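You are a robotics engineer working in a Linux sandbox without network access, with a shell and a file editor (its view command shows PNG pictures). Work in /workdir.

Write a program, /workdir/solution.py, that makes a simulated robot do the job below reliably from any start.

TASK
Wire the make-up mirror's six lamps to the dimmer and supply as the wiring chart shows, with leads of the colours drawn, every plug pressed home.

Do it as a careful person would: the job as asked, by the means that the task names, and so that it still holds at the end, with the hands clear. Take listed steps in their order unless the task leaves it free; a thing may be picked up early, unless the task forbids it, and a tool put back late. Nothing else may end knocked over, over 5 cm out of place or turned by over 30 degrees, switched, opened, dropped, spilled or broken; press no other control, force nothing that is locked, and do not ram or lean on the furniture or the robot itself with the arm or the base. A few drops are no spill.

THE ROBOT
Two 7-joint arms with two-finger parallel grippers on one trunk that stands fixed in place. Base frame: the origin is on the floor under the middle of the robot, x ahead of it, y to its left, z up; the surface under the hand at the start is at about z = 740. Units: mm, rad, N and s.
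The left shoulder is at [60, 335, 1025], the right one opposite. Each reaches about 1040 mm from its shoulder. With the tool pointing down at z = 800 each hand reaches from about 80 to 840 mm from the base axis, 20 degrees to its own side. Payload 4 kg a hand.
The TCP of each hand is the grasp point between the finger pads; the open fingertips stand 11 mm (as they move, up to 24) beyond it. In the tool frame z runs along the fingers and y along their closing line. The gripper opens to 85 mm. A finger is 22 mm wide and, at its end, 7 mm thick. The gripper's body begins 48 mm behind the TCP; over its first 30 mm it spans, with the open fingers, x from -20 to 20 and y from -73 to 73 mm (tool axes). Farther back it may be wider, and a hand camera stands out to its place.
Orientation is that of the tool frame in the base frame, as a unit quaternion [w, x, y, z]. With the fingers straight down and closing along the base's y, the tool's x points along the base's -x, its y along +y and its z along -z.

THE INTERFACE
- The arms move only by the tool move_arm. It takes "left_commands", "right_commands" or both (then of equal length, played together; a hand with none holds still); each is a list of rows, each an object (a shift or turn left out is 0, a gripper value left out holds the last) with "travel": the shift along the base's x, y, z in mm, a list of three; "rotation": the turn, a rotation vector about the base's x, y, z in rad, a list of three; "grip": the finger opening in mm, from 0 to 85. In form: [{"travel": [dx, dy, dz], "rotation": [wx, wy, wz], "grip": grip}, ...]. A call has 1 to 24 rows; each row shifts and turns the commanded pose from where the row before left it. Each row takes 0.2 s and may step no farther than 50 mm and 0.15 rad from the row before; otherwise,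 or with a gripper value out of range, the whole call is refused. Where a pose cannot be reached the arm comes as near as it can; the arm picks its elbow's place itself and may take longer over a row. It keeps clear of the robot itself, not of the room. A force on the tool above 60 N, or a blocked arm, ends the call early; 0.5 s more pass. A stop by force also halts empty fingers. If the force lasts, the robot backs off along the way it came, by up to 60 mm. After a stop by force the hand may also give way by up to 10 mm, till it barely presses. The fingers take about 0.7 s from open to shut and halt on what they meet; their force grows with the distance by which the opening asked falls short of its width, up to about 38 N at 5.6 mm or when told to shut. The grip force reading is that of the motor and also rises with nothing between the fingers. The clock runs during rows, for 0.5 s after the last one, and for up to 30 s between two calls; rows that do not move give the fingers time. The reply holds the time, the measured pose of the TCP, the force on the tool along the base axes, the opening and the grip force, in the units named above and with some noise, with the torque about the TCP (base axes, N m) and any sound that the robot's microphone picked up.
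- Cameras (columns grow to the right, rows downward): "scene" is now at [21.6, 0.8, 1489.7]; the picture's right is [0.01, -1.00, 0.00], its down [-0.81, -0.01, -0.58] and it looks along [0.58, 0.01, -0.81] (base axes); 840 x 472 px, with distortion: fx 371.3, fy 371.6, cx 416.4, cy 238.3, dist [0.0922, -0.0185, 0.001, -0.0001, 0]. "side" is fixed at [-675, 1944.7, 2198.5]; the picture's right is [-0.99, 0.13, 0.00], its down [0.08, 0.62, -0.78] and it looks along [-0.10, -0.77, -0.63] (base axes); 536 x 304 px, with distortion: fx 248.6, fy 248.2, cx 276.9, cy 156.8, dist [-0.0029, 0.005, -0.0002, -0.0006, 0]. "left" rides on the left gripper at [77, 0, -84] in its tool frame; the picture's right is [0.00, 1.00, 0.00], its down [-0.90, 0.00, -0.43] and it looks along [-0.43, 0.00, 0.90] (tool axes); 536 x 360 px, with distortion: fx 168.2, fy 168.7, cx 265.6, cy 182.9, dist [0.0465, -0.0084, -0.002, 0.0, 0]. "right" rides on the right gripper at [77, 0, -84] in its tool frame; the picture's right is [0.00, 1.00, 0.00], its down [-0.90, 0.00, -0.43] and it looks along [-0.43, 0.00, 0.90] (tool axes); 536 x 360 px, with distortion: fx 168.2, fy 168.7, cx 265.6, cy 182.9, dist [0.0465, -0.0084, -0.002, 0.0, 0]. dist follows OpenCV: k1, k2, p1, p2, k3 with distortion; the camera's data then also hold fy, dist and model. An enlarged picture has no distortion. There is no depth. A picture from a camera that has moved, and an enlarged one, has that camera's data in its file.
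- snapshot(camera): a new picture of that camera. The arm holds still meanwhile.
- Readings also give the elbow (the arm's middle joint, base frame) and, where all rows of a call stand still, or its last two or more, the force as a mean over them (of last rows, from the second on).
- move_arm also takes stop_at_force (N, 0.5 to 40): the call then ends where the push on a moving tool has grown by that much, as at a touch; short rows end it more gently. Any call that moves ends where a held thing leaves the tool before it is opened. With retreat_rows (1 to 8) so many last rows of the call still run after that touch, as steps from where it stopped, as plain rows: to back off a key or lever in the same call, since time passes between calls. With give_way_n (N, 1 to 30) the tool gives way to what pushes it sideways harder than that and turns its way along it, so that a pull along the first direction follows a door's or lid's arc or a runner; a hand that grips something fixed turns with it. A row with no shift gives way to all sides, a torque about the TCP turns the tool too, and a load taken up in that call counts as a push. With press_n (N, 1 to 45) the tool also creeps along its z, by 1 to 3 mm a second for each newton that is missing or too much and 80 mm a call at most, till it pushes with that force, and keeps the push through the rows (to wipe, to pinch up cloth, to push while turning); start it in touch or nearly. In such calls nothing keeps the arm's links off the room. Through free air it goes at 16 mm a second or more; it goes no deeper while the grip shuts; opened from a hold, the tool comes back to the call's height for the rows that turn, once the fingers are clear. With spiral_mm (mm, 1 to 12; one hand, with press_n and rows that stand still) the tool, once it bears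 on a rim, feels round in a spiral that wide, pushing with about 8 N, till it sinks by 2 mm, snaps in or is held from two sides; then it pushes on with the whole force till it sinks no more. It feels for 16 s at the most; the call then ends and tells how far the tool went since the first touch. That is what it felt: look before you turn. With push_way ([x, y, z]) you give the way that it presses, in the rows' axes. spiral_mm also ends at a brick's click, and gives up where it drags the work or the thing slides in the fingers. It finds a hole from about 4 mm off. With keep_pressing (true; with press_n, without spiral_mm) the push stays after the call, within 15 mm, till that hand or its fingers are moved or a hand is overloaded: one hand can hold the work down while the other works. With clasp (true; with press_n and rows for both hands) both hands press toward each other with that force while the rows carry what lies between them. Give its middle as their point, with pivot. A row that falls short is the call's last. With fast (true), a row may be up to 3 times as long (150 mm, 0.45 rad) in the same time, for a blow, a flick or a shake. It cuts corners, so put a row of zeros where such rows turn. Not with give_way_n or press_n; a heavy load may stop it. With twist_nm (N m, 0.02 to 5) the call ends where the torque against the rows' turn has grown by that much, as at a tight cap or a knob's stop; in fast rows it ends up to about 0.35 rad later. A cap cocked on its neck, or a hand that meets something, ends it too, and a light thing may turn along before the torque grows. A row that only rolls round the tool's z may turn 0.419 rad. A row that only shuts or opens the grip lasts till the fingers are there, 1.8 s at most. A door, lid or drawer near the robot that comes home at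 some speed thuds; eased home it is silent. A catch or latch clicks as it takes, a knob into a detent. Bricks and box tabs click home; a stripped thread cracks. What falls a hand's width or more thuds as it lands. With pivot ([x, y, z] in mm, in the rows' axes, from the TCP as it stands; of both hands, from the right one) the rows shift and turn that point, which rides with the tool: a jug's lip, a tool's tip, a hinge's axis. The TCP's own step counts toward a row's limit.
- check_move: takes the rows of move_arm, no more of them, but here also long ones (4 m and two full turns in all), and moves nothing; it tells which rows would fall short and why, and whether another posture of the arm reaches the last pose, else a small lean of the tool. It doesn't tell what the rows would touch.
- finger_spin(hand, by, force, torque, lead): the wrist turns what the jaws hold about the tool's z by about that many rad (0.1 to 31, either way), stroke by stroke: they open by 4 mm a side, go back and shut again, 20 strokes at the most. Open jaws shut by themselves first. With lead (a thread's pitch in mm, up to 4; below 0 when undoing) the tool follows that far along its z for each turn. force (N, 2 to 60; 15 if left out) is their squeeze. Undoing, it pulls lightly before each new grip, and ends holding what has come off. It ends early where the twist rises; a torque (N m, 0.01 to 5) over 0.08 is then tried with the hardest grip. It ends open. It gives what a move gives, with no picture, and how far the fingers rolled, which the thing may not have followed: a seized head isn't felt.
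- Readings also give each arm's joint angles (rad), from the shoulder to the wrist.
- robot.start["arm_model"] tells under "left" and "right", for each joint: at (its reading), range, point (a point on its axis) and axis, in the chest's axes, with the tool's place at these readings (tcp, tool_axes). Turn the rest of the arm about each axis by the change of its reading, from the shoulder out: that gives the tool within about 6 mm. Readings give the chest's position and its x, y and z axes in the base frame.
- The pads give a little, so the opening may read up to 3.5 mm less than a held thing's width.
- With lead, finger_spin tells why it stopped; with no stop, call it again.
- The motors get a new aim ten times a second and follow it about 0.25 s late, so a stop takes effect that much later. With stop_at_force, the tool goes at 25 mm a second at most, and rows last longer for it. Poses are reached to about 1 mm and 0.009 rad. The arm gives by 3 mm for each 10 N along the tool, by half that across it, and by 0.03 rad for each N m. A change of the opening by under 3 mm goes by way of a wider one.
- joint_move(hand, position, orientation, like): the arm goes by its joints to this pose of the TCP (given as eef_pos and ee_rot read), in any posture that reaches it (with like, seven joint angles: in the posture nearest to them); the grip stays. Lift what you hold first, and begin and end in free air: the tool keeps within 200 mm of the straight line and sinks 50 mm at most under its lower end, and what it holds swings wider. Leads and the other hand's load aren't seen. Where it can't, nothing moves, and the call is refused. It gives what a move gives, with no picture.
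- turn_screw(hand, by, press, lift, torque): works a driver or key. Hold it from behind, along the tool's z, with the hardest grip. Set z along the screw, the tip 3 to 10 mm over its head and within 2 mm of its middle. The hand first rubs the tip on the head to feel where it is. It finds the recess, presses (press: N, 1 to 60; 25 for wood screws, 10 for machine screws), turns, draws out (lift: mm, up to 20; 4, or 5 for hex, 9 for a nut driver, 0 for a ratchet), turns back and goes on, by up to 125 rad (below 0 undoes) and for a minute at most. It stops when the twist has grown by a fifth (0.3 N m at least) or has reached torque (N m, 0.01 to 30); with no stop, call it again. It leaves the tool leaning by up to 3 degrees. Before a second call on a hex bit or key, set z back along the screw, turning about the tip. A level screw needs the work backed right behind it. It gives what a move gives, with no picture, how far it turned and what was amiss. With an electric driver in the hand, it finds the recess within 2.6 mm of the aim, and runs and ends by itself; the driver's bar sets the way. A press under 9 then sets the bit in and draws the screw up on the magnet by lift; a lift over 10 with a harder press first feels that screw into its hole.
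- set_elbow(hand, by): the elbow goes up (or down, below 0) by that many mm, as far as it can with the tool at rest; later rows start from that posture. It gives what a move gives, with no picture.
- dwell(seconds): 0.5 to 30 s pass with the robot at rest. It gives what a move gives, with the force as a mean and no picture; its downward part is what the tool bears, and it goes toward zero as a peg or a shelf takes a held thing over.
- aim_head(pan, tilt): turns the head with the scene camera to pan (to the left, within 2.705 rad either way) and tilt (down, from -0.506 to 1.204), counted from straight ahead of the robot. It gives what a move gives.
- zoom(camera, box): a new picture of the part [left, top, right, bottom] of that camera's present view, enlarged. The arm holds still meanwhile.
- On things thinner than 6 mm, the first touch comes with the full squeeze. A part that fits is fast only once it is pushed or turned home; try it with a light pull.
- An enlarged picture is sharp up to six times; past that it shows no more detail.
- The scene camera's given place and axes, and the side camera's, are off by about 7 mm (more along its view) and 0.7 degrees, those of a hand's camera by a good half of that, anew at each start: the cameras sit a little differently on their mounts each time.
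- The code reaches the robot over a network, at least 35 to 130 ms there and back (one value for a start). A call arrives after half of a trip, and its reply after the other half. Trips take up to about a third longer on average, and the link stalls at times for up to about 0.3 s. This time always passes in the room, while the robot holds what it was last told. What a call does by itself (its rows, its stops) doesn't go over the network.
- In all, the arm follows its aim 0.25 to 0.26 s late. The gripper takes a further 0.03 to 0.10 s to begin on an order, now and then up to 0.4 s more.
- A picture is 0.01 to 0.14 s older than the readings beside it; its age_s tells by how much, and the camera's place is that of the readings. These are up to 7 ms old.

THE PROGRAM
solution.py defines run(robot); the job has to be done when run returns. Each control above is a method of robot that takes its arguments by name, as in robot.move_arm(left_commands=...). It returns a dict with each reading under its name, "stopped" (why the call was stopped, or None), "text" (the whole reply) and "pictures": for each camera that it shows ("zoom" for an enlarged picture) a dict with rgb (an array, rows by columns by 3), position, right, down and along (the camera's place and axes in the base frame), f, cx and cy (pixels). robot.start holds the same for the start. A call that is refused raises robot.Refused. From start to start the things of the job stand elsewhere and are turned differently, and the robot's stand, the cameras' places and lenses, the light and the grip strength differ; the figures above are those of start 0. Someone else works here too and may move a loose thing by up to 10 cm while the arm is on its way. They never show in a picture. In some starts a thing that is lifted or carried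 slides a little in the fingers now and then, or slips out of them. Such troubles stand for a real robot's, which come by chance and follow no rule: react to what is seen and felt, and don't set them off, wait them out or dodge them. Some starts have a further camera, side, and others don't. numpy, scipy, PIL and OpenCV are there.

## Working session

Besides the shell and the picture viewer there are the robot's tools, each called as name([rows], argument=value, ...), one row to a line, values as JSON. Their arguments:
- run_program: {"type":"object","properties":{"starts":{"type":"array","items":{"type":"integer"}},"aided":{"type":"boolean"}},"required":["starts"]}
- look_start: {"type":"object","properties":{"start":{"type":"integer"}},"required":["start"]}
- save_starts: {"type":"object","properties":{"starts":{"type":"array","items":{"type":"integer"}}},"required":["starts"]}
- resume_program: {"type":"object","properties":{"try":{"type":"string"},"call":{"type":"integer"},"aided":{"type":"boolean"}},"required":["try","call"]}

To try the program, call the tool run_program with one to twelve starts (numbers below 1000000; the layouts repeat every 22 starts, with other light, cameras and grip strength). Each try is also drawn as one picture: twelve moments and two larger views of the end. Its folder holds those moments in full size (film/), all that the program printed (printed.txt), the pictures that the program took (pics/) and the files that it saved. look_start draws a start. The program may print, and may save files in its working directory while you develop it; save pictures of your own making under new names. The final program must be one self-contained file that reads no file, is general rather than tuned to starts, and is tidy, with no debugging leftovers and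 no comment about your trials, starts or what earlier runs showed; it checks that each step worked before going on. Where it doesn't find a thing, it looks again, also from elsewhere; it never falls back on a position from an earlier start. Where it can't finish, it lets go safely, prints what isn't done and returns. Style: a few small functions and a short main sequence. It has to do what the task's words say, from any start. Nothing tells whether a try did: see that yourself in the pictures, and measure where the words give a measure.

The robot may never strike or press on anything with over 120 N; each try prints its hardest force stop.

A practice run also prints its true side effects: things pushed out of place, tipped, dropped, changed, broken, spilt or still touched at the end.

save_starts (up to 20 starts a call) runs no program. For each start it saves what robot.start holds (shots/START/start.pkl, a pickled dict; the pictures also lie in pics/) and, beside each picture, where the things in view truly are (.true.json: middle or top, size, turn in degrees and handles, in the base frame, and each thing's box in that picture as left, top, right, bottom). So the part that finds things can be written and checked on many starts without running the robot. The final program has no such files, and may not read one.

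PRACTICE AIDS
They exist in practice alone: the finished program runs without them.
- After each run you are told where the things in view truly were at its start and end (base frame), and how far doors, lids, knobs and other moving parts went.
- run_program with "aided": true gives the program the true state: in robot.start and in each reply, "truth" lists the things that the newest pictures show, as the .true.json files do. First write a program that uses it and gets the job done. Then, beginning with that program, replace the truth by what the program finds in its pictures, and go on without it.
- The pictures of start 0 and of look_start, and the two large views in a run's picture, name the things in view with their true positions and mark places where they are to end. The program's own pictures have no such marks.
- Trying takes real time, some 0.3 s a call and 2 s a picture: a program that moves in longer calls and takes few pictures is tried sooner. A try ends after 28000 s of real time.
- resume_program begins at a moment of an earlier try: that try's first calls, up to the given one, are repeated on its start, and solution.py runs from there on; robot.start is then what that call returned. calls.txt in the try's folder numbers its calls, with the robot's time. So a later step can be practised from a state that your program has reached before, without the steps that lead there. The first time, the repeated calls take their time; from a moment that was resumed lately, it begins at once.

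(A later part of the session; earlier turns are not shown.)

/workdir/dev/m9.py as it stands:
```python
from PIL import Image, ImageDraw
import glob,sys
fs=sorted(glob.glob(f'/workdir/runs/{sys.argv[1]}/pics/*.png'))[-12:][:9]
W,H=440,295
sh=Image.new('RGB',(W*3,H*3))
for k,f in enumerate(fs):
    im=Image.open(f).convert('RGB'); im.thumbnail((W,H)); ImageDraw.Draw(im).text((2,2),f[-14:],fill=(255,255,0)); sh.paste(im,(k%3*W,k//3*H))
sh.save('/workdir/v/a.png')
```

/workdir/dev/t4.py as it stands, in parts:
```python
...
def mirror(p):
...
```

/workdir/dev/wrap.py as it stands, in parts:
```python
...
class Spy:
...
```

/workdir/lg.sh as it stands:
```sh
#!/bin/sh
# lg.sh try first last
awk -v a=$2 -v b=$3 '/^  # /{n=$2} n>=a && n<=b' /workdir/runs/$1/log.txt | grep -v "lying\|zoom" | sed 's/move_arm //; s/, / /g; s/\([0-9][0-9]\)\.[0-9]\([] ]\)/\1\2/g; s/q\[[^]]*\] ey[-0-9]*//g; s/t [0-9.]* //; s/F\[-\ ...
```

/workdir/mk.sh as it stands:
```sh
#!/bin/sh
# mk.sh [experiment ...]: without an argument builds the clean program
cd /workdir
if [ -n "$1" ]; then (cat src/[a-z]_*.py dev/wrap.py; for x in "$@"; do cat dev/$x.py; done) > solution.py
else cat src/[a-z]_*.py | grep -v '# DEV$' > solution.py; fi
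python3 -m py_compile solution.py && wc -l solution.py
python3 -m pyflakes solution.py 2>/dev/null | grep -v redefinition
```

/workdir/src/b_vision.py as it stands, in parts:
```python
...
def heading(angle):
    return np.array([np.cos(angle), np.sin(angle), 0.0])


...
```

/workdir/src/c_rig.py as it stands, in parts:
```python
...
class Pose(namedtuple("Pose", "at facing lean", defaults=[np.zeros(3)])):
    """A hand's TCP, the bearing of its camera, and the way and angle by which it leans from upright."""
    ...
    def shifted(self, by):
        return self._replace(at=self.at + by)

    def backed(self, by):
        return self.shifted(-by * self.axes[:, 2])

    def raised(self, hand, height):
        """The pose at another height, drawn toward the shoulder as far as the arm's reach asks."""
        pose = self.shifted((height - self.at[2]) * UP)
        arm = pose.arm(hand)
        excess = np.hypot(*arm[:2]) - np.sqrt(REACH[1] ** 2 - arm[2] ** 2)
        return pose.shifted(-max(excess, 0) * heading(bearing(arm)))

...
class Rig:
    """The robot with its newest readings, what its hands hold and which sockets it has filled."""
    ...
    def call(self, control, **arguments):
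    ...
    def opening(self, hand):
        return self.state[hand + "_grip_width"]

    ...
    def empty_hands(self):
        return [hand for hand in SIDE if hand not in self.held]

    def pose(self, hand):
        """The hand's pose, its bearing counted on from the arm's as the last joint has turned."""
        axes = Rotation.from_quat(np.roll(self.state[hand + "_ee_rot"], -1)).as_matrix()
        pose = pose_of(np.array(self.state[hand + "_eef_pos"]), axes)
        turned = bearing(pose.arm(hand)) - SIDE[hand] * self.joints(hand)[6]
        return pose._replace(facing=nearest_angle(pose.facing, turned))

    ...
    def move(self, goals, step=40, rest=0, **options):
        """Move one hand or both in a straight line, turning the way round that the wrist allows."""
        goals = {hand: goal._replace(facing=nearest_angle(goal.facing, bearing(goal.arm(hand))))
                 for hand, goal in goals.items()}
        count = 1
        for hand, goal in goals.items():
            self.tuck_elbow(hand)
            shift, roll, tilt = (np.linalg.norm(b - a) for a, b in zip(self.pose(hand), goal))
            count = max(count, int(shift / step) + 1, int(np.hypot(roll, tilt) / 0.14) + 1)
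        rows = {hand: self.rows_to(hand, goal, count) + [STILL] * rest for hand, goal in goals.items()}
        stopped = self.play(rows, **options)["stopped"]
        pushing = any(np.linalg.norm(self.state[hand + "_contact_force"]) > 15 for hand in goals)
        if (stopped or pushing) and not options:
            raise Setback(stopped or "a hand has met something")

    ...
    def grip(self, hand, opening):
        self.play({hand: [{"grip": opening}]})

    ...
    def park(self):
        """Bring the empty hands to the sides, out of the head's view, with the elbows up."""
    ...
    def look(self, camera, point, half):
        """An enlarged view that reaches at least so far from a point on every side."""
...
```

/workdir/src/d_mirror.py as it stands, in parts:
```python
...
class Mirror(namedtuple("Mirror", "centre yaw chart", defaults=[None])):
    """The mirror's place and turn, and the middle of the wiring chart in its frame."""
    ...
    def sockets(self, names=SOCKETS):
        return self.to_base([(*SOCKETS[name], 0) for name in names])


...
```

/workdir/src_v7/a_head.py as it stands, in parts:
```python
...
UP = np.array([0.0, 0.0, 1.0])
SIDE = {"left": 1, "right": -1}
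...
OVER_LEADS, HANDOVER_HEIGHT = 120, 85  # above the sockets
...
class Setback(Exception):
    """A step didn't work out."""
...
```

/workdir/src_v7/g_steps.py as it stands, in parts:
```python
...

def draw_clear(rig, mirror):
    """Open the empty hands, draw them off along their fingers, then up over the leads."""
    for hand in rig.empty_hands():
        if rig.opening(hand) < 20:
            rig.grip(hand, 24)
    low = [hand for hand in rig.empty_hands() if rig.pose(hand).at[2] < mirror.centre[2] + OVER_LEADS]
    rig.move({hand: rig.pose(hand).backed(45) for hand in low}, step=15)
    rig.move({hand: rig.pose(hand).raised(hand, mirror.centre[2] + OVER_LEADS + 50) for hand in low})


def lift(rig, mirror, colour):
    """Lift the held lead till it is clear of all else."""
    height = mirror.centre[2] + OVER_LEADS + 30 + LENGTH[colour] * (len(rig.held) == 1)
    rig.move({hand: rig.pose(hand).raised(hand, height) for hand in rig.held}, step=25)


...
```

resume_program(try="053_start256", call=332)

```text
start 256: the program crashed; ended at 612 s after 7 calls; force stops 0; side effects: ml blue is still touched; ml white3 is still touched; picture: runs/055_start256/film.png
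truly, at the start (base frame, mm): red link lead middle [784.0, 308.0, 743.0]; red barrel plug middle [746.0, 242.0, 745.0], turned -19.0 degrees; red barrel plug middle [789.0, 232.0, 745.0], turned 175.0 degrees; blue link lead middle [585.0, 341.0, 742.0]; blue barrel plug middle [561.0, 248.0, 745.0], turned -1.0 degrees; blue barrel plug middle [605.0, 247.0, 745.0], turned 178.0 degrees; white link lead middle [411.0, 290.0, 743.0]; white barrel plug middle [401.0, 220.0, 745.0], turned 5.0 degrees; white barrel plug middle [445.0, 227.0, 745.0], turned -165.0 degrees; white link lead middle [418.0, -397.0, 743.0]; white barrel plug middle [369.0, -345.0, 745.0], turned 30.0 degrees; white barrel plug middle [409.0, -326.0, 745.0], turned -160.0 degrees; white link lead middle [476.0, -426.0, 743.0]; white barrel plug middle [475.0, -354.0, 745.0], turned -13.0 degrees; white barrel plug middle [517.0, -367.0, 745.0], turned 157.0 degrees; white link lead middle [634.0, -391.0, 743.0]
truly, at the end (base frame, mm): red link lead middle [784.0, 308.0, 743.0]; red barrel plug middle [746.0, 242.0, 745.0], turned -19.0 degrees; red barrel plug middle [789.0, 232.0, 745.0], turned 175.0 degrees; blue link lead middle [599.0, -210.0, 861.0]; blue barrel plug middle [502.0, -241.0, 787.0], turned 173.0 degrees; blue barrel plug middle [696.0, -244.0, 786.0], turned -121.0 degrees; white link lead middle [715.0, -12.0, 849.0]; white barrel plug middle [698.0, 6.0, 786.0], turned 165.0 degrees; white barrel plug middle [698.0, -40.0, 786.0], turned 178.0 degrees; white link lead middle [711.0, -148.0, 851.0]; white link lead middle [511.0, -25.0, 849.0]; white barrel plug middle [498.0, -40.0, 786.0], turned -162.0 degrees; white barrel plug middle [498.0, 5.0, 786.0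], turned 151.0 degrees; white link lead middle [509.0, -136.0, 849.0]; white barrel plug middle [498.0, -164.0, 786.0], turned -162.0 degrees; white barrel plug middle [498.0, -119.0, 786.0], turned 108.0 degrees
Traceback (most recent call last):
  File "solution.py", line 1182, in run
    rig.move({h: rig.pose(h).backed(80) for h in SIDE}, step=15); shot()
    ~~~~~~~~^^^^^^^^^^^^^^^^^^^^^^^^^^^^^^^^^^^^^^^^^^^^^^^^^^^^
  File "solution.py", line 352, in move
    raise Setback(stopped or "a hand has met something")
<run_path>.Setback: a hand has met something
```

```bash
cd /workdir; ./lg.sh 055_start256 0 30 170 | grep -v snapshot; python3 dev/m9.py 055_start256
```

```text
 # 1 dwell 
 # 5 aim_head 
 # 7 L [524 -193 848] F[-3.5 -6.9 -12] w23 R [698 -315 861] w24 
```

View /workdir/v/a.png

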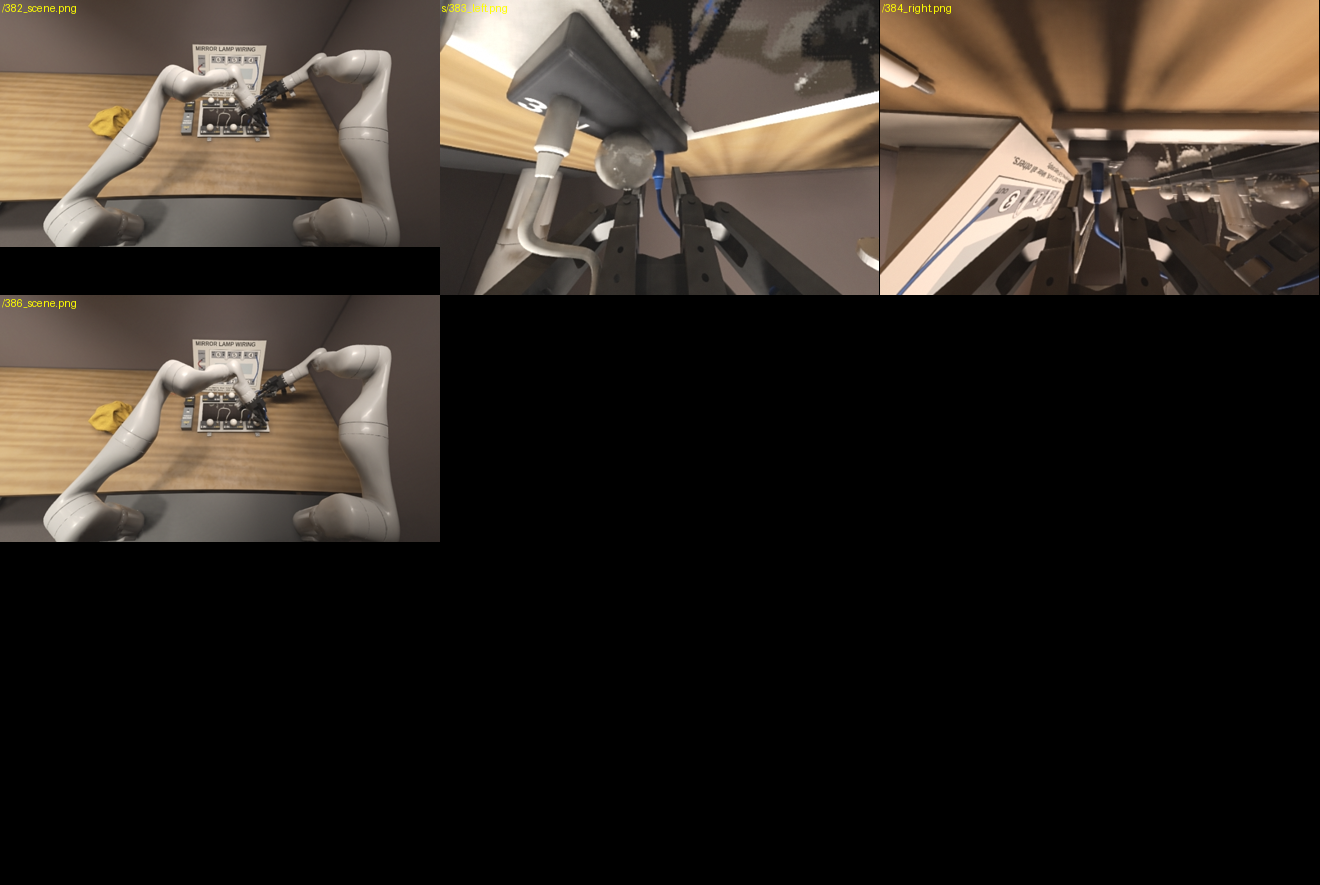

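```bash
cd /workdir; cat > dev/x8.py <<'E'
def run(robot):
    rig = Rig(Spy(robot)); m = Mirror(np.array([598., -80., 774.3]), 0.)
    s = m.sockets(["3 OUT"])[0]
    def shot():
        rig.look("scene", s + (50, 40, 60), 130); rig.call("snapshot", camera="left"); rig.call("snapshot", camera="right")
    with suppress(Setback):
        rig.move({h: rig.pose(h).backed(45) for h in SIDE}, step=15); shot()
        rig.move({h: Pose(rig.pose(h).at + 20 * UP, SIDE[h] * np.pi / 2, 0.25 * heading(SIDE[h] * np.pi / 2)) for h in SIDE}, step=3); shot()
        rig.move({h: rig.pose(h).raised(h, 944) for h in SIDE}); shot()
        rig.park()
    shot()
E
./mk.sh x8
```

```text
1187 solution.py
```

resume_program(try="053_start256", call=332)

```text
start 256: the program ran to its end; ended at 616 s after 18 calls; force stops 0; side effects: ml blue is still touched; picture: runs/056_start256/film.png
truly, at the start (base frame, mm): red link lead middle [784.0, 308.0, 743.0]; red barrel plug middle [746.0, 242.0, 745.0], turned -19.0 degrees; red barrel plug middle [789.0, 232.0, 745.0], turned 175.0 degrees; blue link lead middle [585.0, 341.0, 742.0]; blue barrel plug middle [561.0, 248.0, 745.0], turned -1.0 degrees; blue barrel plug middle [605.0, 247.0, 745.0], turned 178.0 degrees; white link lead middle [411.0, 290.0, 743.0]; white barrel plug middle [401.0, 220.0, 745.0], turned 5.0 degrees; white barrel plug middle [445.0, 227.0, 745.0], turned -165.0 degrees; white link lead middle [418.0, -397.0, 743.0]; white barrel plug middle [369.0, -345.0, 745.0], turned 30.0 degrees; white barrel plug middle [409.0, -326.0, 745.0], turned -160.0 degrees; white link lead middle [476.0, -426.0, 743.0]; white barrel plug middle [475.0, -354.0, 745.0], turned -13.0 degrees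; white barrel plug middle [517.0, -367.0, 745.0], turned 157.0 degrees; white link lead middle [634.0, -391.0, 743.0]
truly, at the end (base frame, mm): red link lead middle [784.0, 308.0, 743.0]; blue link lead middle [589.0, -220.0, 863.0]; blue barrel plug middle [501.0, -243.0, 786.0], turned 175.0 degrees; blue barrel plug middle [693.0, -243.0, 787.0], turned -120.0 degrees; white link lead middle [715.0, -12.0, 849.0]; white barrel plug middle [698.0, 6.0, 786.0], turned 165.0 degrees; white barrel plug middle [698.0, -40.0, 786.0], turned 178.0 degrees; white link lead middle [711.0, -148.0, 851.0]; white barrel plug middle [698.0, -165.0, 786.0], turned -164.0 degrees; white barrel plug middle [698.0, -120.0, 786.0], turned 148.0 degrees; white link lead middle [511.0, -25.0, 849.0]; white barrel plug middle [498.0, -40.0, 786.0], turned -162.0 degrees; white barrel plug middle [498.0, 5.0, 786.0], turned 151.0 degrees; white link lead middle [509.0, -154.0, 845.0]; white barrel plug middle [498.0, -165.0, 786.0], turned -162.0 degrees; white barrel plug middle [498.0, -119.0, 786.0], turned 108.0 degrees
```

```bash
cd /workdir; ./lg.sh 056_start256 0 30 170 | grep -v snapshot; python3 dev/m9.py 056_start256
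```

```text
 # 1 dwell 
 # 5 aim_head 
 # 7 L [518 -212 840] F[-0.9 -0.3 -2.3] w23 R [698 -290 837] w24 
 # 11 L [517 -209 844] F[5.2 -4.4 -11] w23 R [698 -288 857] w24 
 # 15 L [507 -194 845] F[3.0 -1.3 -3.8] w23 R [699 -290 945] w24 ['stops so far: 1' 'stopped in row 3 (left hand): the arm was blocked; the commanded pose is now the meas
```

View /workdir/v/a.png

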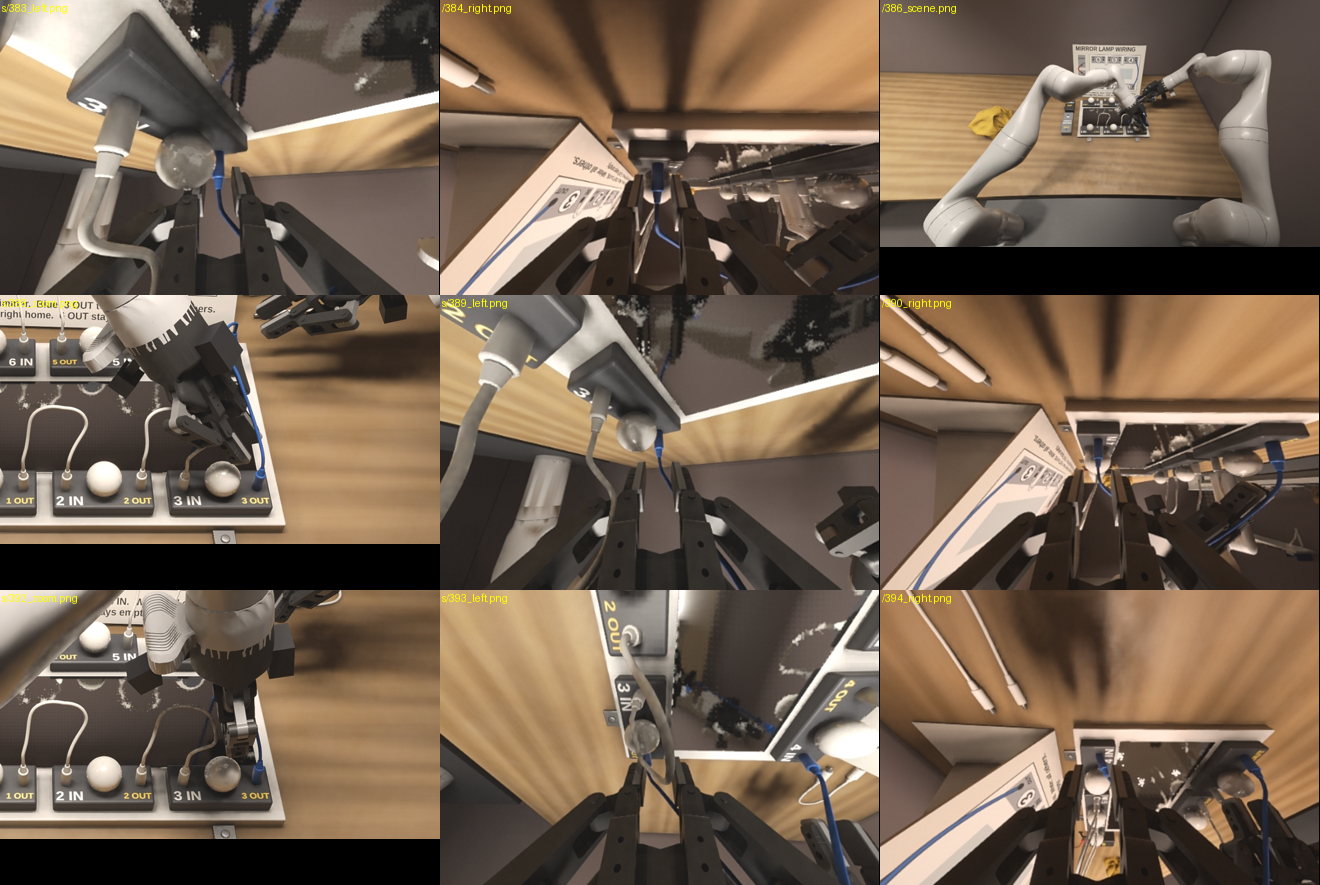

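```bash
cd /workdir; cat > dev/x8.py <<'E'
def run(robot):
    rig = Rig(Spy(robot)); m = Mirror(np.array([598., -80., 774.3]), 0.)
    s = m.sockets(["3 OUT"])[0]
    def shot():
        p = rig.pose("left"); c = p.at + p.axes @ (-10, 35, -45)
        rig.look("scene", c, 60); rig.look("left", c, 60); rig.look("right", c, 60)
    with suppress(Setback):
        rig.move({h: rig.pose(h).backed(40) for h in SIDE}, step=15); shot()
        rig.grip("left", 70); shot()
        rig.move({"left": rig.pose("left").raised("left", 944)}, step=5, stop_at_force=4); shot()
    shot()
E
./mk.sh x8
```

```text
1187 solution.py
```

resume_program(try="053_start256", call=332)

```text
start 256: the program ran to its end; ended at 615 s after 21 calls; force stops 0; side effects: ml blue is still touched; ml white3 is still touched; picture: runs/057_start256/film.png
truly, at the start (base frame, mm): red link lead middle [784.0, 308.0, 743.0]; red barrel plug middle [746.0, 242.0, 745.0], turned -19.0 degrees; red barrel plug middle [789.0, 232.0, 745.0], turned 175.0 degrees; blue link lead middle [585.0, 341.0, 742.0]; blue barrel plug middle [561.0, 248.0, 745.0], turned -1.0 degrees; blue barrel plug middle [605.0, 247.0, 745.0], turned 178.0 degrees; white link lead middle [411.0, 290.0, 743.0]; white barrel plug middle [401.0, 220.0, 745.0], turned 5.0 degrees; white barrel plug middle [445.0, 227.0, 745.0], turned -165.0 degrees; white link lead middle [418.0, -397.0, 743.0]; white barrel plug middle [369.0, -345.0, 745.0], turned 30.0 degrees; white barrel plug middle [409.0, -326.0, 745.0], turned -160.0 degrees; white link lead middle [476.0, -426.0, 743.0]; white barrel plug middle [475.0, -354.0, 745.0], turned -13.0 degrees; white barrel plug middle [517.0, -367.0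, 745.0], turned 157.0 degrees; white link lead middle [634.0, -391.0, 743.0]
truly, at the end (base frame, mm): red link lead middle [784.0, 308.0, 743.0]; red barrel plug middle [746.0, 242.0, 745.0], turned -19.0 degrees; blue link lead middle [600.0, -222.0, 862.0]; blue barrel plug middle [502.0, -244.0, 787.0], turned 175.0 degrees; blue barrel plug middle [696.0, -244.0, 786.0], turned -122.0 degrees; white link lead middle [715.0, -12.0, 849.0]; white barrel plug middle [698.0, 6.0, 786.0], turned 165.0 degrees; white barrel plug middle [698.0, -40.0, 786.0], turned 178.0 degrees; white link lead middle [711.0, -148.0, 851.0]; white link lead middle [511.0, -25.0, 849.0]; white barrel plug middle [498.0, -40.0, 786.0], turned -162.0 degrees; white barrel plug middle [498.0, 5.0, 786.0], turned 151.0 degrees; white link lead middle [500.0, -141.0, 849.0]; white barrel plug middle [498.0, -164.0, 786.0], turned -162.0 degrees; white barrel plug middle [498.0, -119.0, 786.0], turned 108.0 degrees; white link lead middle [829.0, -380.0, 743.0]
```

```bash
cd /workdir; ./lg.sh 057_start256 0 30 170 | grep -v snapshot; python3 dev/m9.py 057_start256
```

```text
 # 1 dwell 
 # 5 aim_head 
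 # 7 L [516 -215 838] w23 R [698 -286 834] w24 
 # 11 L [516 -216 837] F[-1.1 -1.5 -3.4] w69 
 # 15 L [514 -216 842] F[-1.2 -2.3 -3.9] w69 {'stop_at_force': 4} ["stopped in row 4 (left hand): the force on the tool changed by as much as was asked; the commanded pos
```

View /workdir/v/a.png

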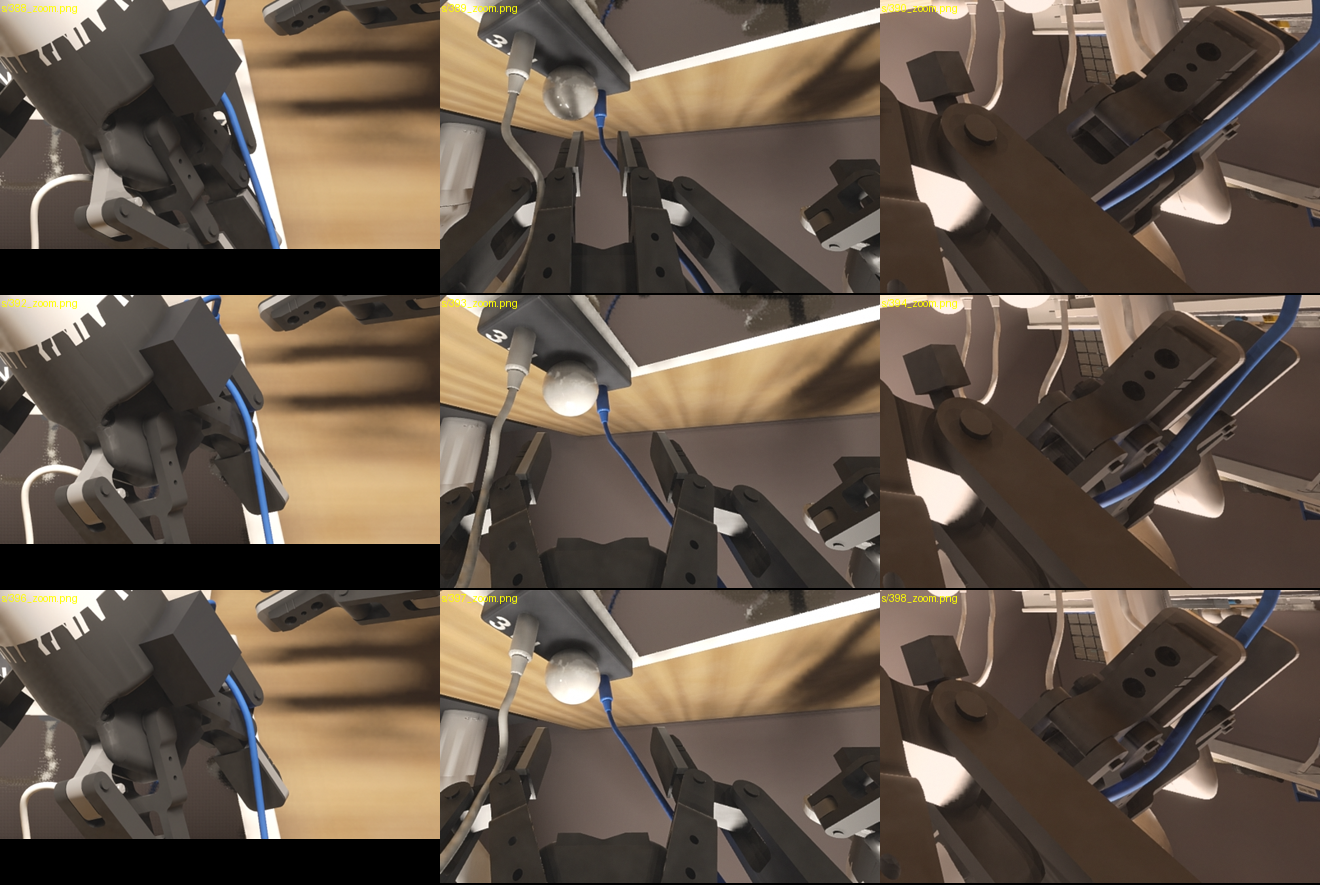

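```bash
cd /workdir; cat > dev/x8.py <<'E'
def run(robot):
    rig = Rig(Spy(robot))
    def shot():
        p = rig.pose("left"); c = p.at + p.axes @ (-10, 35, -45)
        rig.look("scene", c, 70); rig.look("left", c, 60); rig.look("right", c, 70)
    with suppress(Setback):
        rig.move({h: rig.pose(h).backed(35) for h in SIDE}, step=15)
        rig.move({"right": rig.pose("right").raised("right", 944)})
        rig.move({"right": Pose(np.array([640, -350, 900.]), -1.0, 0.7 * heading(-1.0))}); shot()
        rig.grip("left", 0)
        p = rig.pose("left")
        rig.move({"left": p.raised("left", 944)}, step=5, stop_at_force=4); shot()
        rig.move({"left": p}, step=10)
        rig.move({"left": p.shifted((-25, 0, 0))}, step=5, stop_at_force=4); shot()
        rig.move({"left": rig.pose("left").raised("left", 944)}, step=5, stop_at_force=4)
    shot()
E
./mk.sh x8
```

```text
1192 solution.py
```

resume_program(try="053_start256", call=332)

```text
start 256: the program ran to its end; ended at 625 s after 26 calls; force stops 0; side effects: none; picture: runs/058_start256/film.png
truly, at the start (base frame, mm): red link lead middle [784.0, 308.0, 743.0]; red barrel plug middle [746.0, 242.0, 745.0], turned -19.0 degrees; red barrel plug middle [789.0, 232.0, 745.0], turned 175.0 degrees; blue link lead middle [585.0, 341.0, 742.0]; blue barrel plug middle [561.0, 248.0, 745.0], turned -1.0 degrees; blue barrel plug middle [605.0, 247.0, 745.0], turned 178.0 degrees; white link lead middle [411.0, 290.0, 743.0]; white barrel plug middle [401.0, 220.0, 745.0], turned 5.0 degrees; white barrel plug middle [445.0, 227.0, 745.0], turned -165.0 degrees; white link lead middle [418.0, -397.0, 743.0]; white barrel plug middle [369.0, -345.0, 745.0],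 turned 30.0 degrees; white barrel plug middle [409.0, -326.0, 745.0], turned -160.0 degrees; white link lead middle [476.0, -426.0, 743.0]; white barrel plug middle [475.0, -354.0, 745.0], turned -13.0 degrees; white barrel plug middle [517.0, -367.0, 745.0], turned 157.0 degrees; white link lead middle [634.0, -391.0, 743.0]
truly, at the end (base frame, mm): red link lead middle [784.0, 308.0, 743.0]; red barrel plug middle [746.0, 242.0, 745.0], turned -19.0 degrees; red barrel plug middle [789.0, 232.0, 745.0], turned 175.0 degrees; blue link lead middle [604.0, -210.0, 845.0]; blue barrel plug middle [499.0, -244.0, 786.0], turned 175.0 degrees; blue barrel plug middle [697.0, -244.0, 786.0], turned -122.0 degrees; white link lead middle [715.0, -12.0, 849.0]; white barrel plug middle [698.0, 6.0, 786.0], turned 165.0 degrees; white barrel plug middle [698.0, -40.0, 786.0], turned 178.0 degrees; white link lead middle [711.0, -148.0, 851.0]; white barrel plug middle [698.0, -165.0, 786.0], turned -164.0 degrees; white barrel plug middle [698.0, -120.0, 786.0], turned 148.0 degrees; white link lead middle [511.0, -25.0, 849.0]; white barrel plug middle [498.0, -40.0, 786.0], turned -162.0 degrees; white barrel plug middle [498.0, 5.0, 786.0], turned 151.0 degrees; white link lead middle [508.0, -155.0, 844.0]
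```

```bash
cd /workdir; ./lg.sh 058_start256 0 40 170 | grep -v snapshot; python3 dev/m9.py 058_start256
```

```text
 # 1 dwell 
 # 5 aim_head 
 # 7 L [515 -218 834] w23 R [698 -282 830] w24 
 # 8 R [696 -283 944] w24 
 # 9 R [640 -348 898] w24 
 # 13 L [515 -218 834] w0.0 
 # 14 L [514 -219 848] F[-0.1 -0.5 -2.0] w0.0 {'stop_at_force': 4} ["stopped in row 5 (left hand): the force on the tool changed by as much as was asked; the commanded po
 # 18 L [516 -218 836] w0.0 
 # 19 L [489 -218 834] w0.0 {'stop_at_force': 4} 
 # 23 L [490 -219 944] w0.0 {'stop_at_force': 4} 
```

View /workdir/v/a.png

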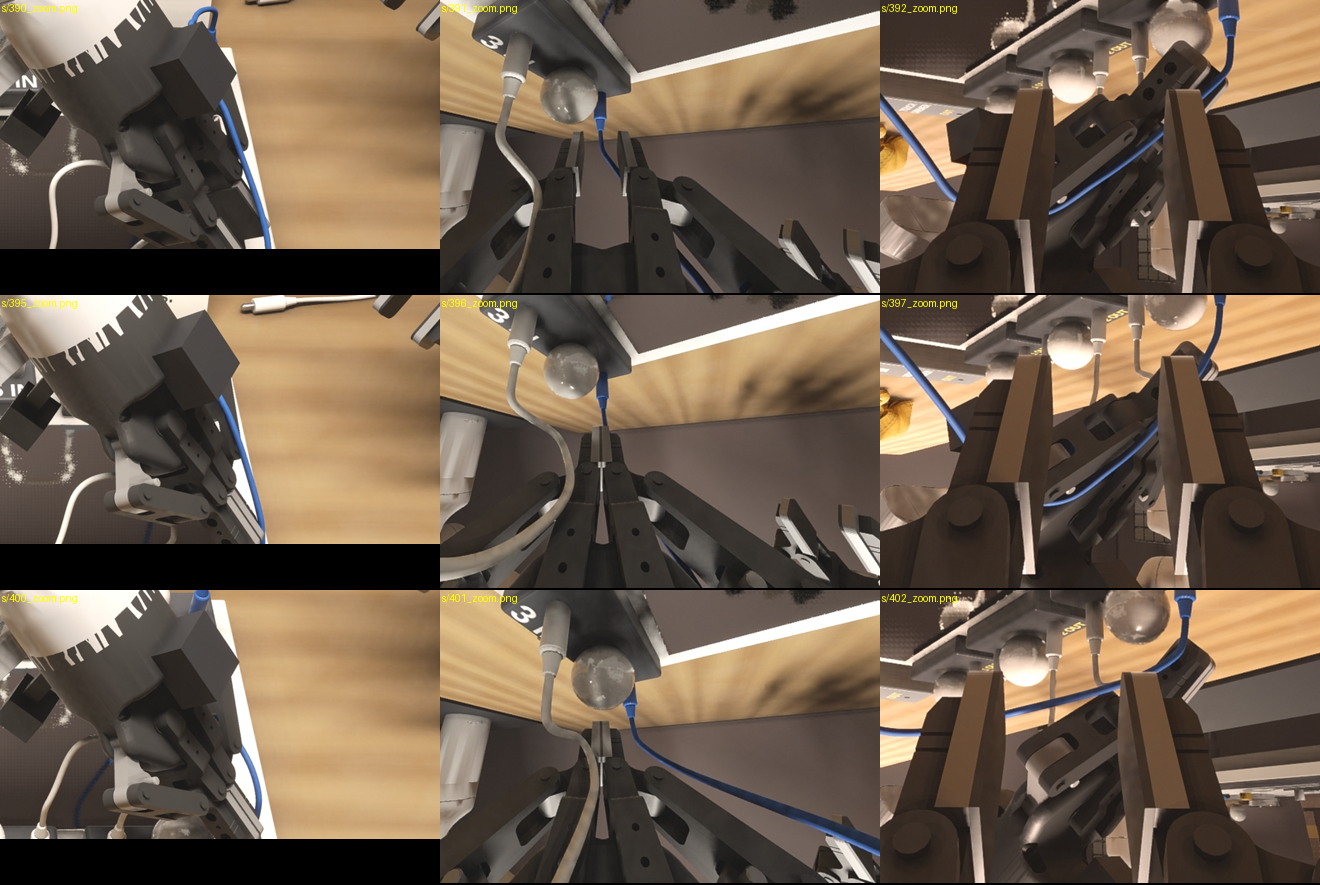

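```bash
cd /workdir; cat > dev/sub.py <<'E'
def sub(p,a,b):
    p='/workdir/src/'+p; s=open(p).read(); assert s.count(a)==1,(p,a,s.count(a)); open(p,'w').write(s.replace(a,b))
E
PYTHONPATH=dev python3 - <<'E'
from sub import sub
sub('g_steps.py','''    low = [hand for hand in rig.empty_hands() if rig.pose(hand).at[2] < mirror.centre[2] + OVER_LEADS]
    rig.move({hand: rig.pose(hand).backed(45) for hand in low}, step=15)
    rig.move({hand: rig.pose(hand).raised(hand, mirror.centre[2] + OVER_LEADS + 50) for hand in low})
''','''    top = mirror.centre[2] + OVER_LEADS
    low = {hand: rig.pose(hand).backed(43) for hand in rig.empty_hands() if rig.pose(hand).at[2] < top}
    rig.move(low, step=15)
    caught = rig.move({hand: pose.raised(hand, top + 50) for hand, pose in low.items()}, stop_at_force=4)
    if caught:  # a lead hangs on a knuckle: slip out from under it
        rig.move({hand: pose.shifted((25 * np.sign(pose.at[0] - mirror.centre[0]), 0, -3))
                  for hand, pose in low.items() if hand in caught}, step=5)
        rig.move({hand: rig.pose(hand).raised(hand, top + 50) for hand in low}, step=15)
''')
sub('c_rig.py','''"""Move one hand or both in a straight line, turning the way round that the wrist allows."""''','''"""Move the hands straight to their goals, turning the way that the wrists allow; tells what stopped them."""''')
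sub('c_rig.py','''            raise Setback(stopped or "a hand has met something")
''','''            raise Setback(stopped or "a hand has met something")
        return stopped
''')
E
cat > dev/x8.py <<'E'
def run(robot):
    rig = Rig(Spy(robot)); m = Mirror(np.array([598., -80., 774.3]), 0.)
    with suppress(Setback):
        draw_clear(rig, m); rig.park()
E
./mk.sh x8
```

```text
1186 solution.py
```

resume_program(try="053_start256", call=332)

```text
start 256: the program ran to its end; ended at 621 s after 11 calls; force stops 0; side effects: none; picture: runs/059_start256/film.png
truly, at the start (base frame, mm): red link lead middle [784.0, 308.0, 743.0]; red barrel plug middle [746.0, 242.0, 745.0], turned -19.0 degrees; red barrel plug middle [789.0, 232.0, 745.0], turned 175.0 degrees; blue link lead middle [585.0, 341.0, 742.0]; blue barrel plug middle [561.0, 248.0, 745.0], turned -1.0 degrees; blue barrel plug middle [605.0, 247.0, 745.0], turned 178.0 degrees; white link lead middle [411.0, 290.0, 743.0]; white barrel plug middle [401.0, 220.0, 745.0], turned 5.0 degrees; white barrel plug middle [445.0, 227.0, 745.0], turned -165.0 degrees; white link lead middle [418.0, -397.0, 743.0]; white barrel plug middle [369.0, -345.0, 745.0], turned 30.0 degrees; white barrel plug middle [409.0, -326.0, 745.0], turned -160.0 degrees; white link lead middle [476.0, -426.0, 743.0]; white barrel plug middle [475.0, -354.0, 745.0], turned -13.0 degrees; white barrel plug middle [517.0, -367.0, 745.0], turned 157.0 degrees; white link lead middle [634.0, -391.0, 743.0]
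truly, at the end (base frame, mm): red link lead middle [784.0, 308.0, 743.0]; red barrel plug middle [746.0, 242.0, 745.0], turned -19.0 degrees; red barrel plug middle [789.0, 232.0, 745.0], turned 175.0 degrees; blue link lead middle [701.0, -128.0, 840.0]; blue barrel plug middle [653.0, -19.0, 774.0], turned 98.0 degrees; blue barrel plug middle [697.0, -244.0, 787.0], turned -121.0 degrees; white link lead middle [715.0, -12.0, 849.0]; white barrel plug middle [698.0, 6.0, 786.0], turned 165.0 degrees; white barrel plug middle [698.0, -40.0, 786.0], turned 178.0 degrees; white link lead middle [713.0, -149.0, 850.0]; white barrel plug middle [698.0, -165.0, 786.0], turned -164.0 degrees; white barrel plug middle [698.0, -120.0, 786.0], turned 148.0 degrees; white link lead middle [511.0, -25.0, 849.0]; white barrel plug middle [498.0, -40.0, 786.0], turned -162.0 degrees; white barrel plug middle [498.0, 5.0, 786.0], turned 151.0 degrees; white link lead middle [504.0, -155.0, 845.0]
```

```bash
cd /workdir; ./lg.sh 059_start256 0 40 220 | grep -v snapshot
```

```text
 # 1 dwell 
 # 5 aim_head 
 # 7 L [517 -214 840] w23 R [698 -288 835] w24 
 # 8 L [517 -214 845] F[-0.2 -1.4 -2.8] w23 R [698 -288 845] w24 {'stop_at_force': 4} ["stopped in row 1 (left hand): the force on the tool changed by as much as was asked; the commanded pose now lies on the row's line a
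 # 9 L [494 -212 836] F[2.7 -1.4 0.4] w23 
 # 10 L [492 -213 944] w23 R [698 -287 943] w24 ['heard: pop']
 # 11 L [399 472 1019] w23 R [422 -335 1020] w24 ['heard: thud']
```

```bash
cd /workdir; PYTHONPATH=dev python3 - <<'E'
from sub import sub
sub('g_steps.py','pose.shifted((25 * np.sign(pose.at[0] - mirror.centre[0]), 0, -3))','pose.backed(-15).shifted((30 * np.sign(pose.at[0] - mirror.centre[0]), 0, 0))')
E
./mk.sh x8
```

```text
1186 solution.py
```

resume_program(try="053_start256", call=332)

```text
start 256: the program ran to its end; ended at 622 s after 11 calls; force stops 0; side effects: none; picture: runs/060_start256/film.png
truly, at the start (base frame, mm): red link lead middle [784.0, 308.0, 743.0]; red barrel plug middle [746.0, 242.0, 745.0], turned -19.0 degrees; red barrel plug middle [789.0, 232.0, 745.0], turned 175.0 degrees; blue link lead middle [585.0, 341.0, 742.0]; blue barrel plug middle [561.0, 248.0, 745.0], turned -1.0 degrees; blue barrel plug middle [605.0, 247.0, 745.0], turned 178.0 degrees; white link lead middle [411.0, 290.0, 743.0]; white barrel plug middle [401.0, 220.0, 745.0], turned 5.0 degrees; white barrel plug middle [445.0, 227.0, 745.0], turned -165.0 degrees; white link lead middle [418.0, -397.0, 743.0]; white barrel plug middle [369.0, -345.0, 745.0], turned 30.0 degrees; white barrel plug middle [409.0, -326.0, 745.0], turned -160.0 degrees; white link lead middle [476.0, -426.0, 743.0]; white barrel plug middle [475.0, -354.0, 745.0], turned -13.0 degrees; white barrel plug middle [517.0, -367.0, 745.0], turned 157.0 degrees; white link lead middle [634.0, -391.0, 743.0]
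truly, at the end (base frame, mm): red link lead middle [784.0, 308.0, 743.0]; red barrel plug middle [746.0, 242.0, 745.0], turned -19.0 degrees; red barrel plug middle [789.0, 232.0, 745.0], turned 175.0 degrees; blue link lead middle [643.0, -134.0, 815.0]; blue barrel plug middle [639.0, 3.0, 764.0], turned 146.0 degrees; blue barrel plug middle [697.0, -244.0, 786.0], turned -122.0 degrees; white link lead middle [715.0, -12.0, 849.0]; white barrel plug middle [698.0, 6.0, 786.0], turned 165.0 degrees; white barrel plug middle [698.0, -40.0, 786.0], turned 178.0 degrees; white link lead middle [711.0, -148.0, 851.0]; white barrel plug middle [698.0, -165.0, 786.0], turned -164.0 degrees; white barrel plug middle [698.0, -120.0, 786.0], turned 148.0 degrees; white link lead middle [511.0, -25.0, 849.0]; white barrel plug middle [498.0, -40.0, 786.0], turned -162.0 degrees; white barrel plug middle [498.0, 5.0, 786.0], turned 151.0 degrees; white link lead middle [502.0, -156.0, 845.0]
```

```bash
cd /workdir; ./lg.sh 060_start256 0 40 220 | grep -v snapshot
```

```text
 # 1 dwell 
 # 5 aim_head 
 # 7 L [517 -214 840] w23 R [698 -288 836] w24 
 # 8 L [516 -214 845] F[-0.3 -1.5 -3.0] w23 R [698 -288 845] w24 {'stop_at_force': 4} ["stopped in row 1 (left hand): the force on the tool changed by as much as was asked; the commanded pose now lies on the row's line a
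 # 9 L [485 -222 830] F[3.7 -0.6 2.7] w24 
 # 10 L [483 -222 941] w24 R [698 -287 943] w24 ['heard: pop']
 # 11 L [399 469 1020] w24 R [421 -333 1020] w24 ['heard: thud']
```

```bash
cd /workdir; PYTHONPATH=dev python3 - <<'E'
from sub import sub
s=open('src/g_steps.py').read(); a=s.index('def draw_clear'); b=s.index('def lift(')
s=s[:a]+'''def rise_clear(rig, hand, mirror):
    """Raise an empty hand over the leads. If one has caught on a knuckle, narrow the hand and slip out sideways."""
    low, height = rig.pose(hand), mirror.centre[2] + OVER_LEADS + 50
    for aside in np.sign(low.at[0] - mirror.centre[0]) * np.array([25, 35, -20]):
        if not rig.move({hand: rig.pose(hand).raised(hand, height)}, stop_at_force=4):
            return
        rig.move({hand: low.backed(-8)}, step=5)
        rig.grip(hand, 5)
        rig.move({hand: low.backed(-8).shifted((aside, 0, 0))}, step=5, stop_at_force=5)
    rig.move({hand: rig.pose(hand).raised(hand, height)}, step=10)


def draw_clear(rig, mirror):
    """Open the empty hands, draw them off along their fingers, then up over the leads."""
    for hand in rig.empty_hands():
        if rig.opening(hand) < 20:
            rig.grip(hand, 24)
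    low = [hand for hand in rig.empty_hands() if rig.pose(hand).at[2] < mirror.centre[2] + OVER_LEADS]
    rig.move({hand: rig.pose(hand).backed(43) for hand in low}, step=15)
    for hand in low:
        rise_clear(rig, hand, mirror)


'''+s[b:]
open('src/g_steps.py','w').write(s)
E
./mk.sh x8
```

```text
1194 solution.py
```

resume_program(try="053_start256", call=332)

```text
start 256: the program ran to its end; ended at 637 s after 18 calls; force stops 0; side effects: none; picture: runs/061_start256/film.png
truly, at the start (base frame, mm): red link lead middle [784.0, 308.0, 743.0]; red barrel plug middle [746.0, 242.0, 745.0], turned -19.0 degrees; red barrel plug middle [789.0, 232.0, 745.0], turned 175.0 degrees; blue link lead middle [585.0, 341.0, 742.0]; blue barrel plug middle [561.0, 248.0, 745.0], turned -1.0 degrees; blue barrel plug middle [605.0, 247.0, 745.0], turned 178.0 degrees; white link lead middle [411.0, 290.0, 743.0]; white barrel plug middle [401.0, 220.0, 745.0], turned 5.0 degrees; white barrel plug middle [445.0, 227.0, 745.0], turned -165.0 degrees; white link lead middle [418.0, -397.0, 743.0]; white barrel plug middle [369.0, -345.0, 745.0], turned 30.0 degrees; white barrel plug middle [409.0, -326.0, 745.0], turned -160.0 degrees; white link lead middle [476.0, -426.0, 743.0]; white barrel plug middle [475.0, -354.0, 745.0], turned -13.0 degrees; white barrel plug middle [517.0, -367.0, 745.0], turned 157.0 degrees; white link lead middle [634.0, -391.0, 743.0]
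truly, at the end (base frame, mm): red link lead middle [784.0, 308.0, 743.0]; red barrel plug middle [746.0, 242.0, 745.0], turned -19.0 degrees; red barrel plug middle [789.0, 232.0, 745.0], turned 175.0 degrees; blue link lead middle [597.0, -212.0, 845.0]; blue barrel plug middle [497.0, -245.0, 787.0], turned 175.0 degrees; blue barrel plug middle [697.0, -244.0, 786.0], turned -121.0 degrees; white link lead middle [715.0, -12.0, 849.0]; white barrel plug middle [698.0, 6.0, 786.0], turned 165.0 degrees; white barrel plug middle [698.0, -40.0, 786.0], turned 178.0 degrees; white link lead middle [711.0, -148.0, 851.0]; white barrel plug middle [698.0, -165.0, 786.0], turned -164.0 degrees; white barrel plug middle [698.0, -120.0, 786.0], turned 148.0 degrees; white link lead middle [511.0, -25.0, 849.0]; white barrel plug middle [498.0, -40.0, 786.0], turned -162.0 degrees; white barrel plug middle [498.0, 5.0, 786.0], turned 151.0 degrees; white link lead middle [503.0, -157.0, 843.0]
```

```bash
cd /workdir; ./lg.sh 061_start256 0 40 160 | grep -v snapshot
```

```text
 # 1 dwell 
 # 5 aim_head 
 # 7 L [517 -214 839] w23 R [698 -288 836] w24 
 # 8 L [516 -214 844] F[-0.4 0.1 -2.6] w23 {'stop_at_force': 4} ["stopped in row 1 (left hand): the force on the tool changed by as much as was asked; the comma
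 # 9 L [516 -218 834] w23 
 # 10 L [516 -218 834] w4.0 
 # 11 L [491 -218 831] F[3.1 -0.9 -1.9] w4.4 {'stop_at_force': 5} ["stopped in row 6 (left hand): the force on the tool changed by as much as was asked; the com
 # 12 L [491 -218 836] F[2.0 -0.1 -2.2] w4.4 {'stop_at_force': 4} ["stopped in row 1 (left hand): the force on the tool changed by as much as was asked; the com
 # 13 L [514 -220 835] w4.1 
 # 14 L [514 -220 835] w4.1 
 # 15 L [480 -218 833] w4.1 {'stop_at_force': 5} 
 # 16 L [481 -217 943] w4.1 {'stop_at_force': 4} 
 # 17 R [699 -288 944] w24 {'stop_at_force': 4} 
 # 18 L [399 468 1021] w4.1 R [421 -336 1020] w24 
```

```bash
cd /workdir; ./mk.sh; cd dev; time OMP_NUM_THREADS=1 timeout 575 python3 c7.py 2>&1 | tail -30
```

```text
1093 solution.py
false? 048_start1007 over new white [ 17.92 328.42 -28.8 ]
false? 048_start1007 over new white [-24.44 340.33 -28.8 ]
false? 050_start1005 over old white [-24.3  351.29 -28.8 ]
false? 050_start1005 over new white [-24.3  351.29 -28.8 ]
false? 050_start103 over old white [-22.18 352.18 -28.8 ]
false? 050_start103 over new white [ 12.9 326.4 -28.8]
false? 050_start103 over new white [-22.18 352.18 -28.8 ]
false? 051_start2001 over old white [142.02 349.95 -28.8 ]
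false? 051_start2001 over new white [-21.07 387.08 -28.8 ]
false? 051_start2001 over new white [ 18.52 368.38 -28.8 ]
false? 051_start2002 over old white [-18.71 358.49 -28.8 ]
false? 051_start2005 over old white [-47.76 375.72 -28.8 ]
false? 051_start2005 over old white [ -2.7 374.2 -28.8]
false? 051_start2005 over new white [-47.76 375.72 -28.8 ]
false? 051_start2005 over new white [ -2.7 374.2 -28.8]
false? 051_start2003 over old white [ 61.8  369.45 -28.8 ]
false? 051_start2006 over old white [-34.81 374.37 -28.8 ]
false? 051_start2006 over old white [  9.26 374.59 -28.8 ]
false? 051_start2003 over new white [ 61.8  369.45 -28.8 ]
false? 051_start2006 over new white [-34.81 374.37 -28.8 ]
false? 051_start2006 over new white [  9.26 374.59 -28.8 ]
false? 051_start2009 over old white [ 58.53 339.32 -28.8 ]
false? 051_start2009 over new white [ 58.53 339.32 -28.8 ]
close n ok | survey white blue red false
('plain', 'old') [161. 161. 220.  44.  44.   0.]
('plain', 'new') [161. 161. 220.  44.  44.   0.]
('over', 'old') [161. 159. 185.  17.  15.  16.]
('over', 'new') [161. 159. 185.  17.  17.  17.]
('under', 'new') [161. 161. 220.  44.  28.   0.]
('grain', 'new') [161. 161. 220.  44.  37.   0.]
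real	6m42.976s
user	12m9.080s
sys	0m0.446s
```

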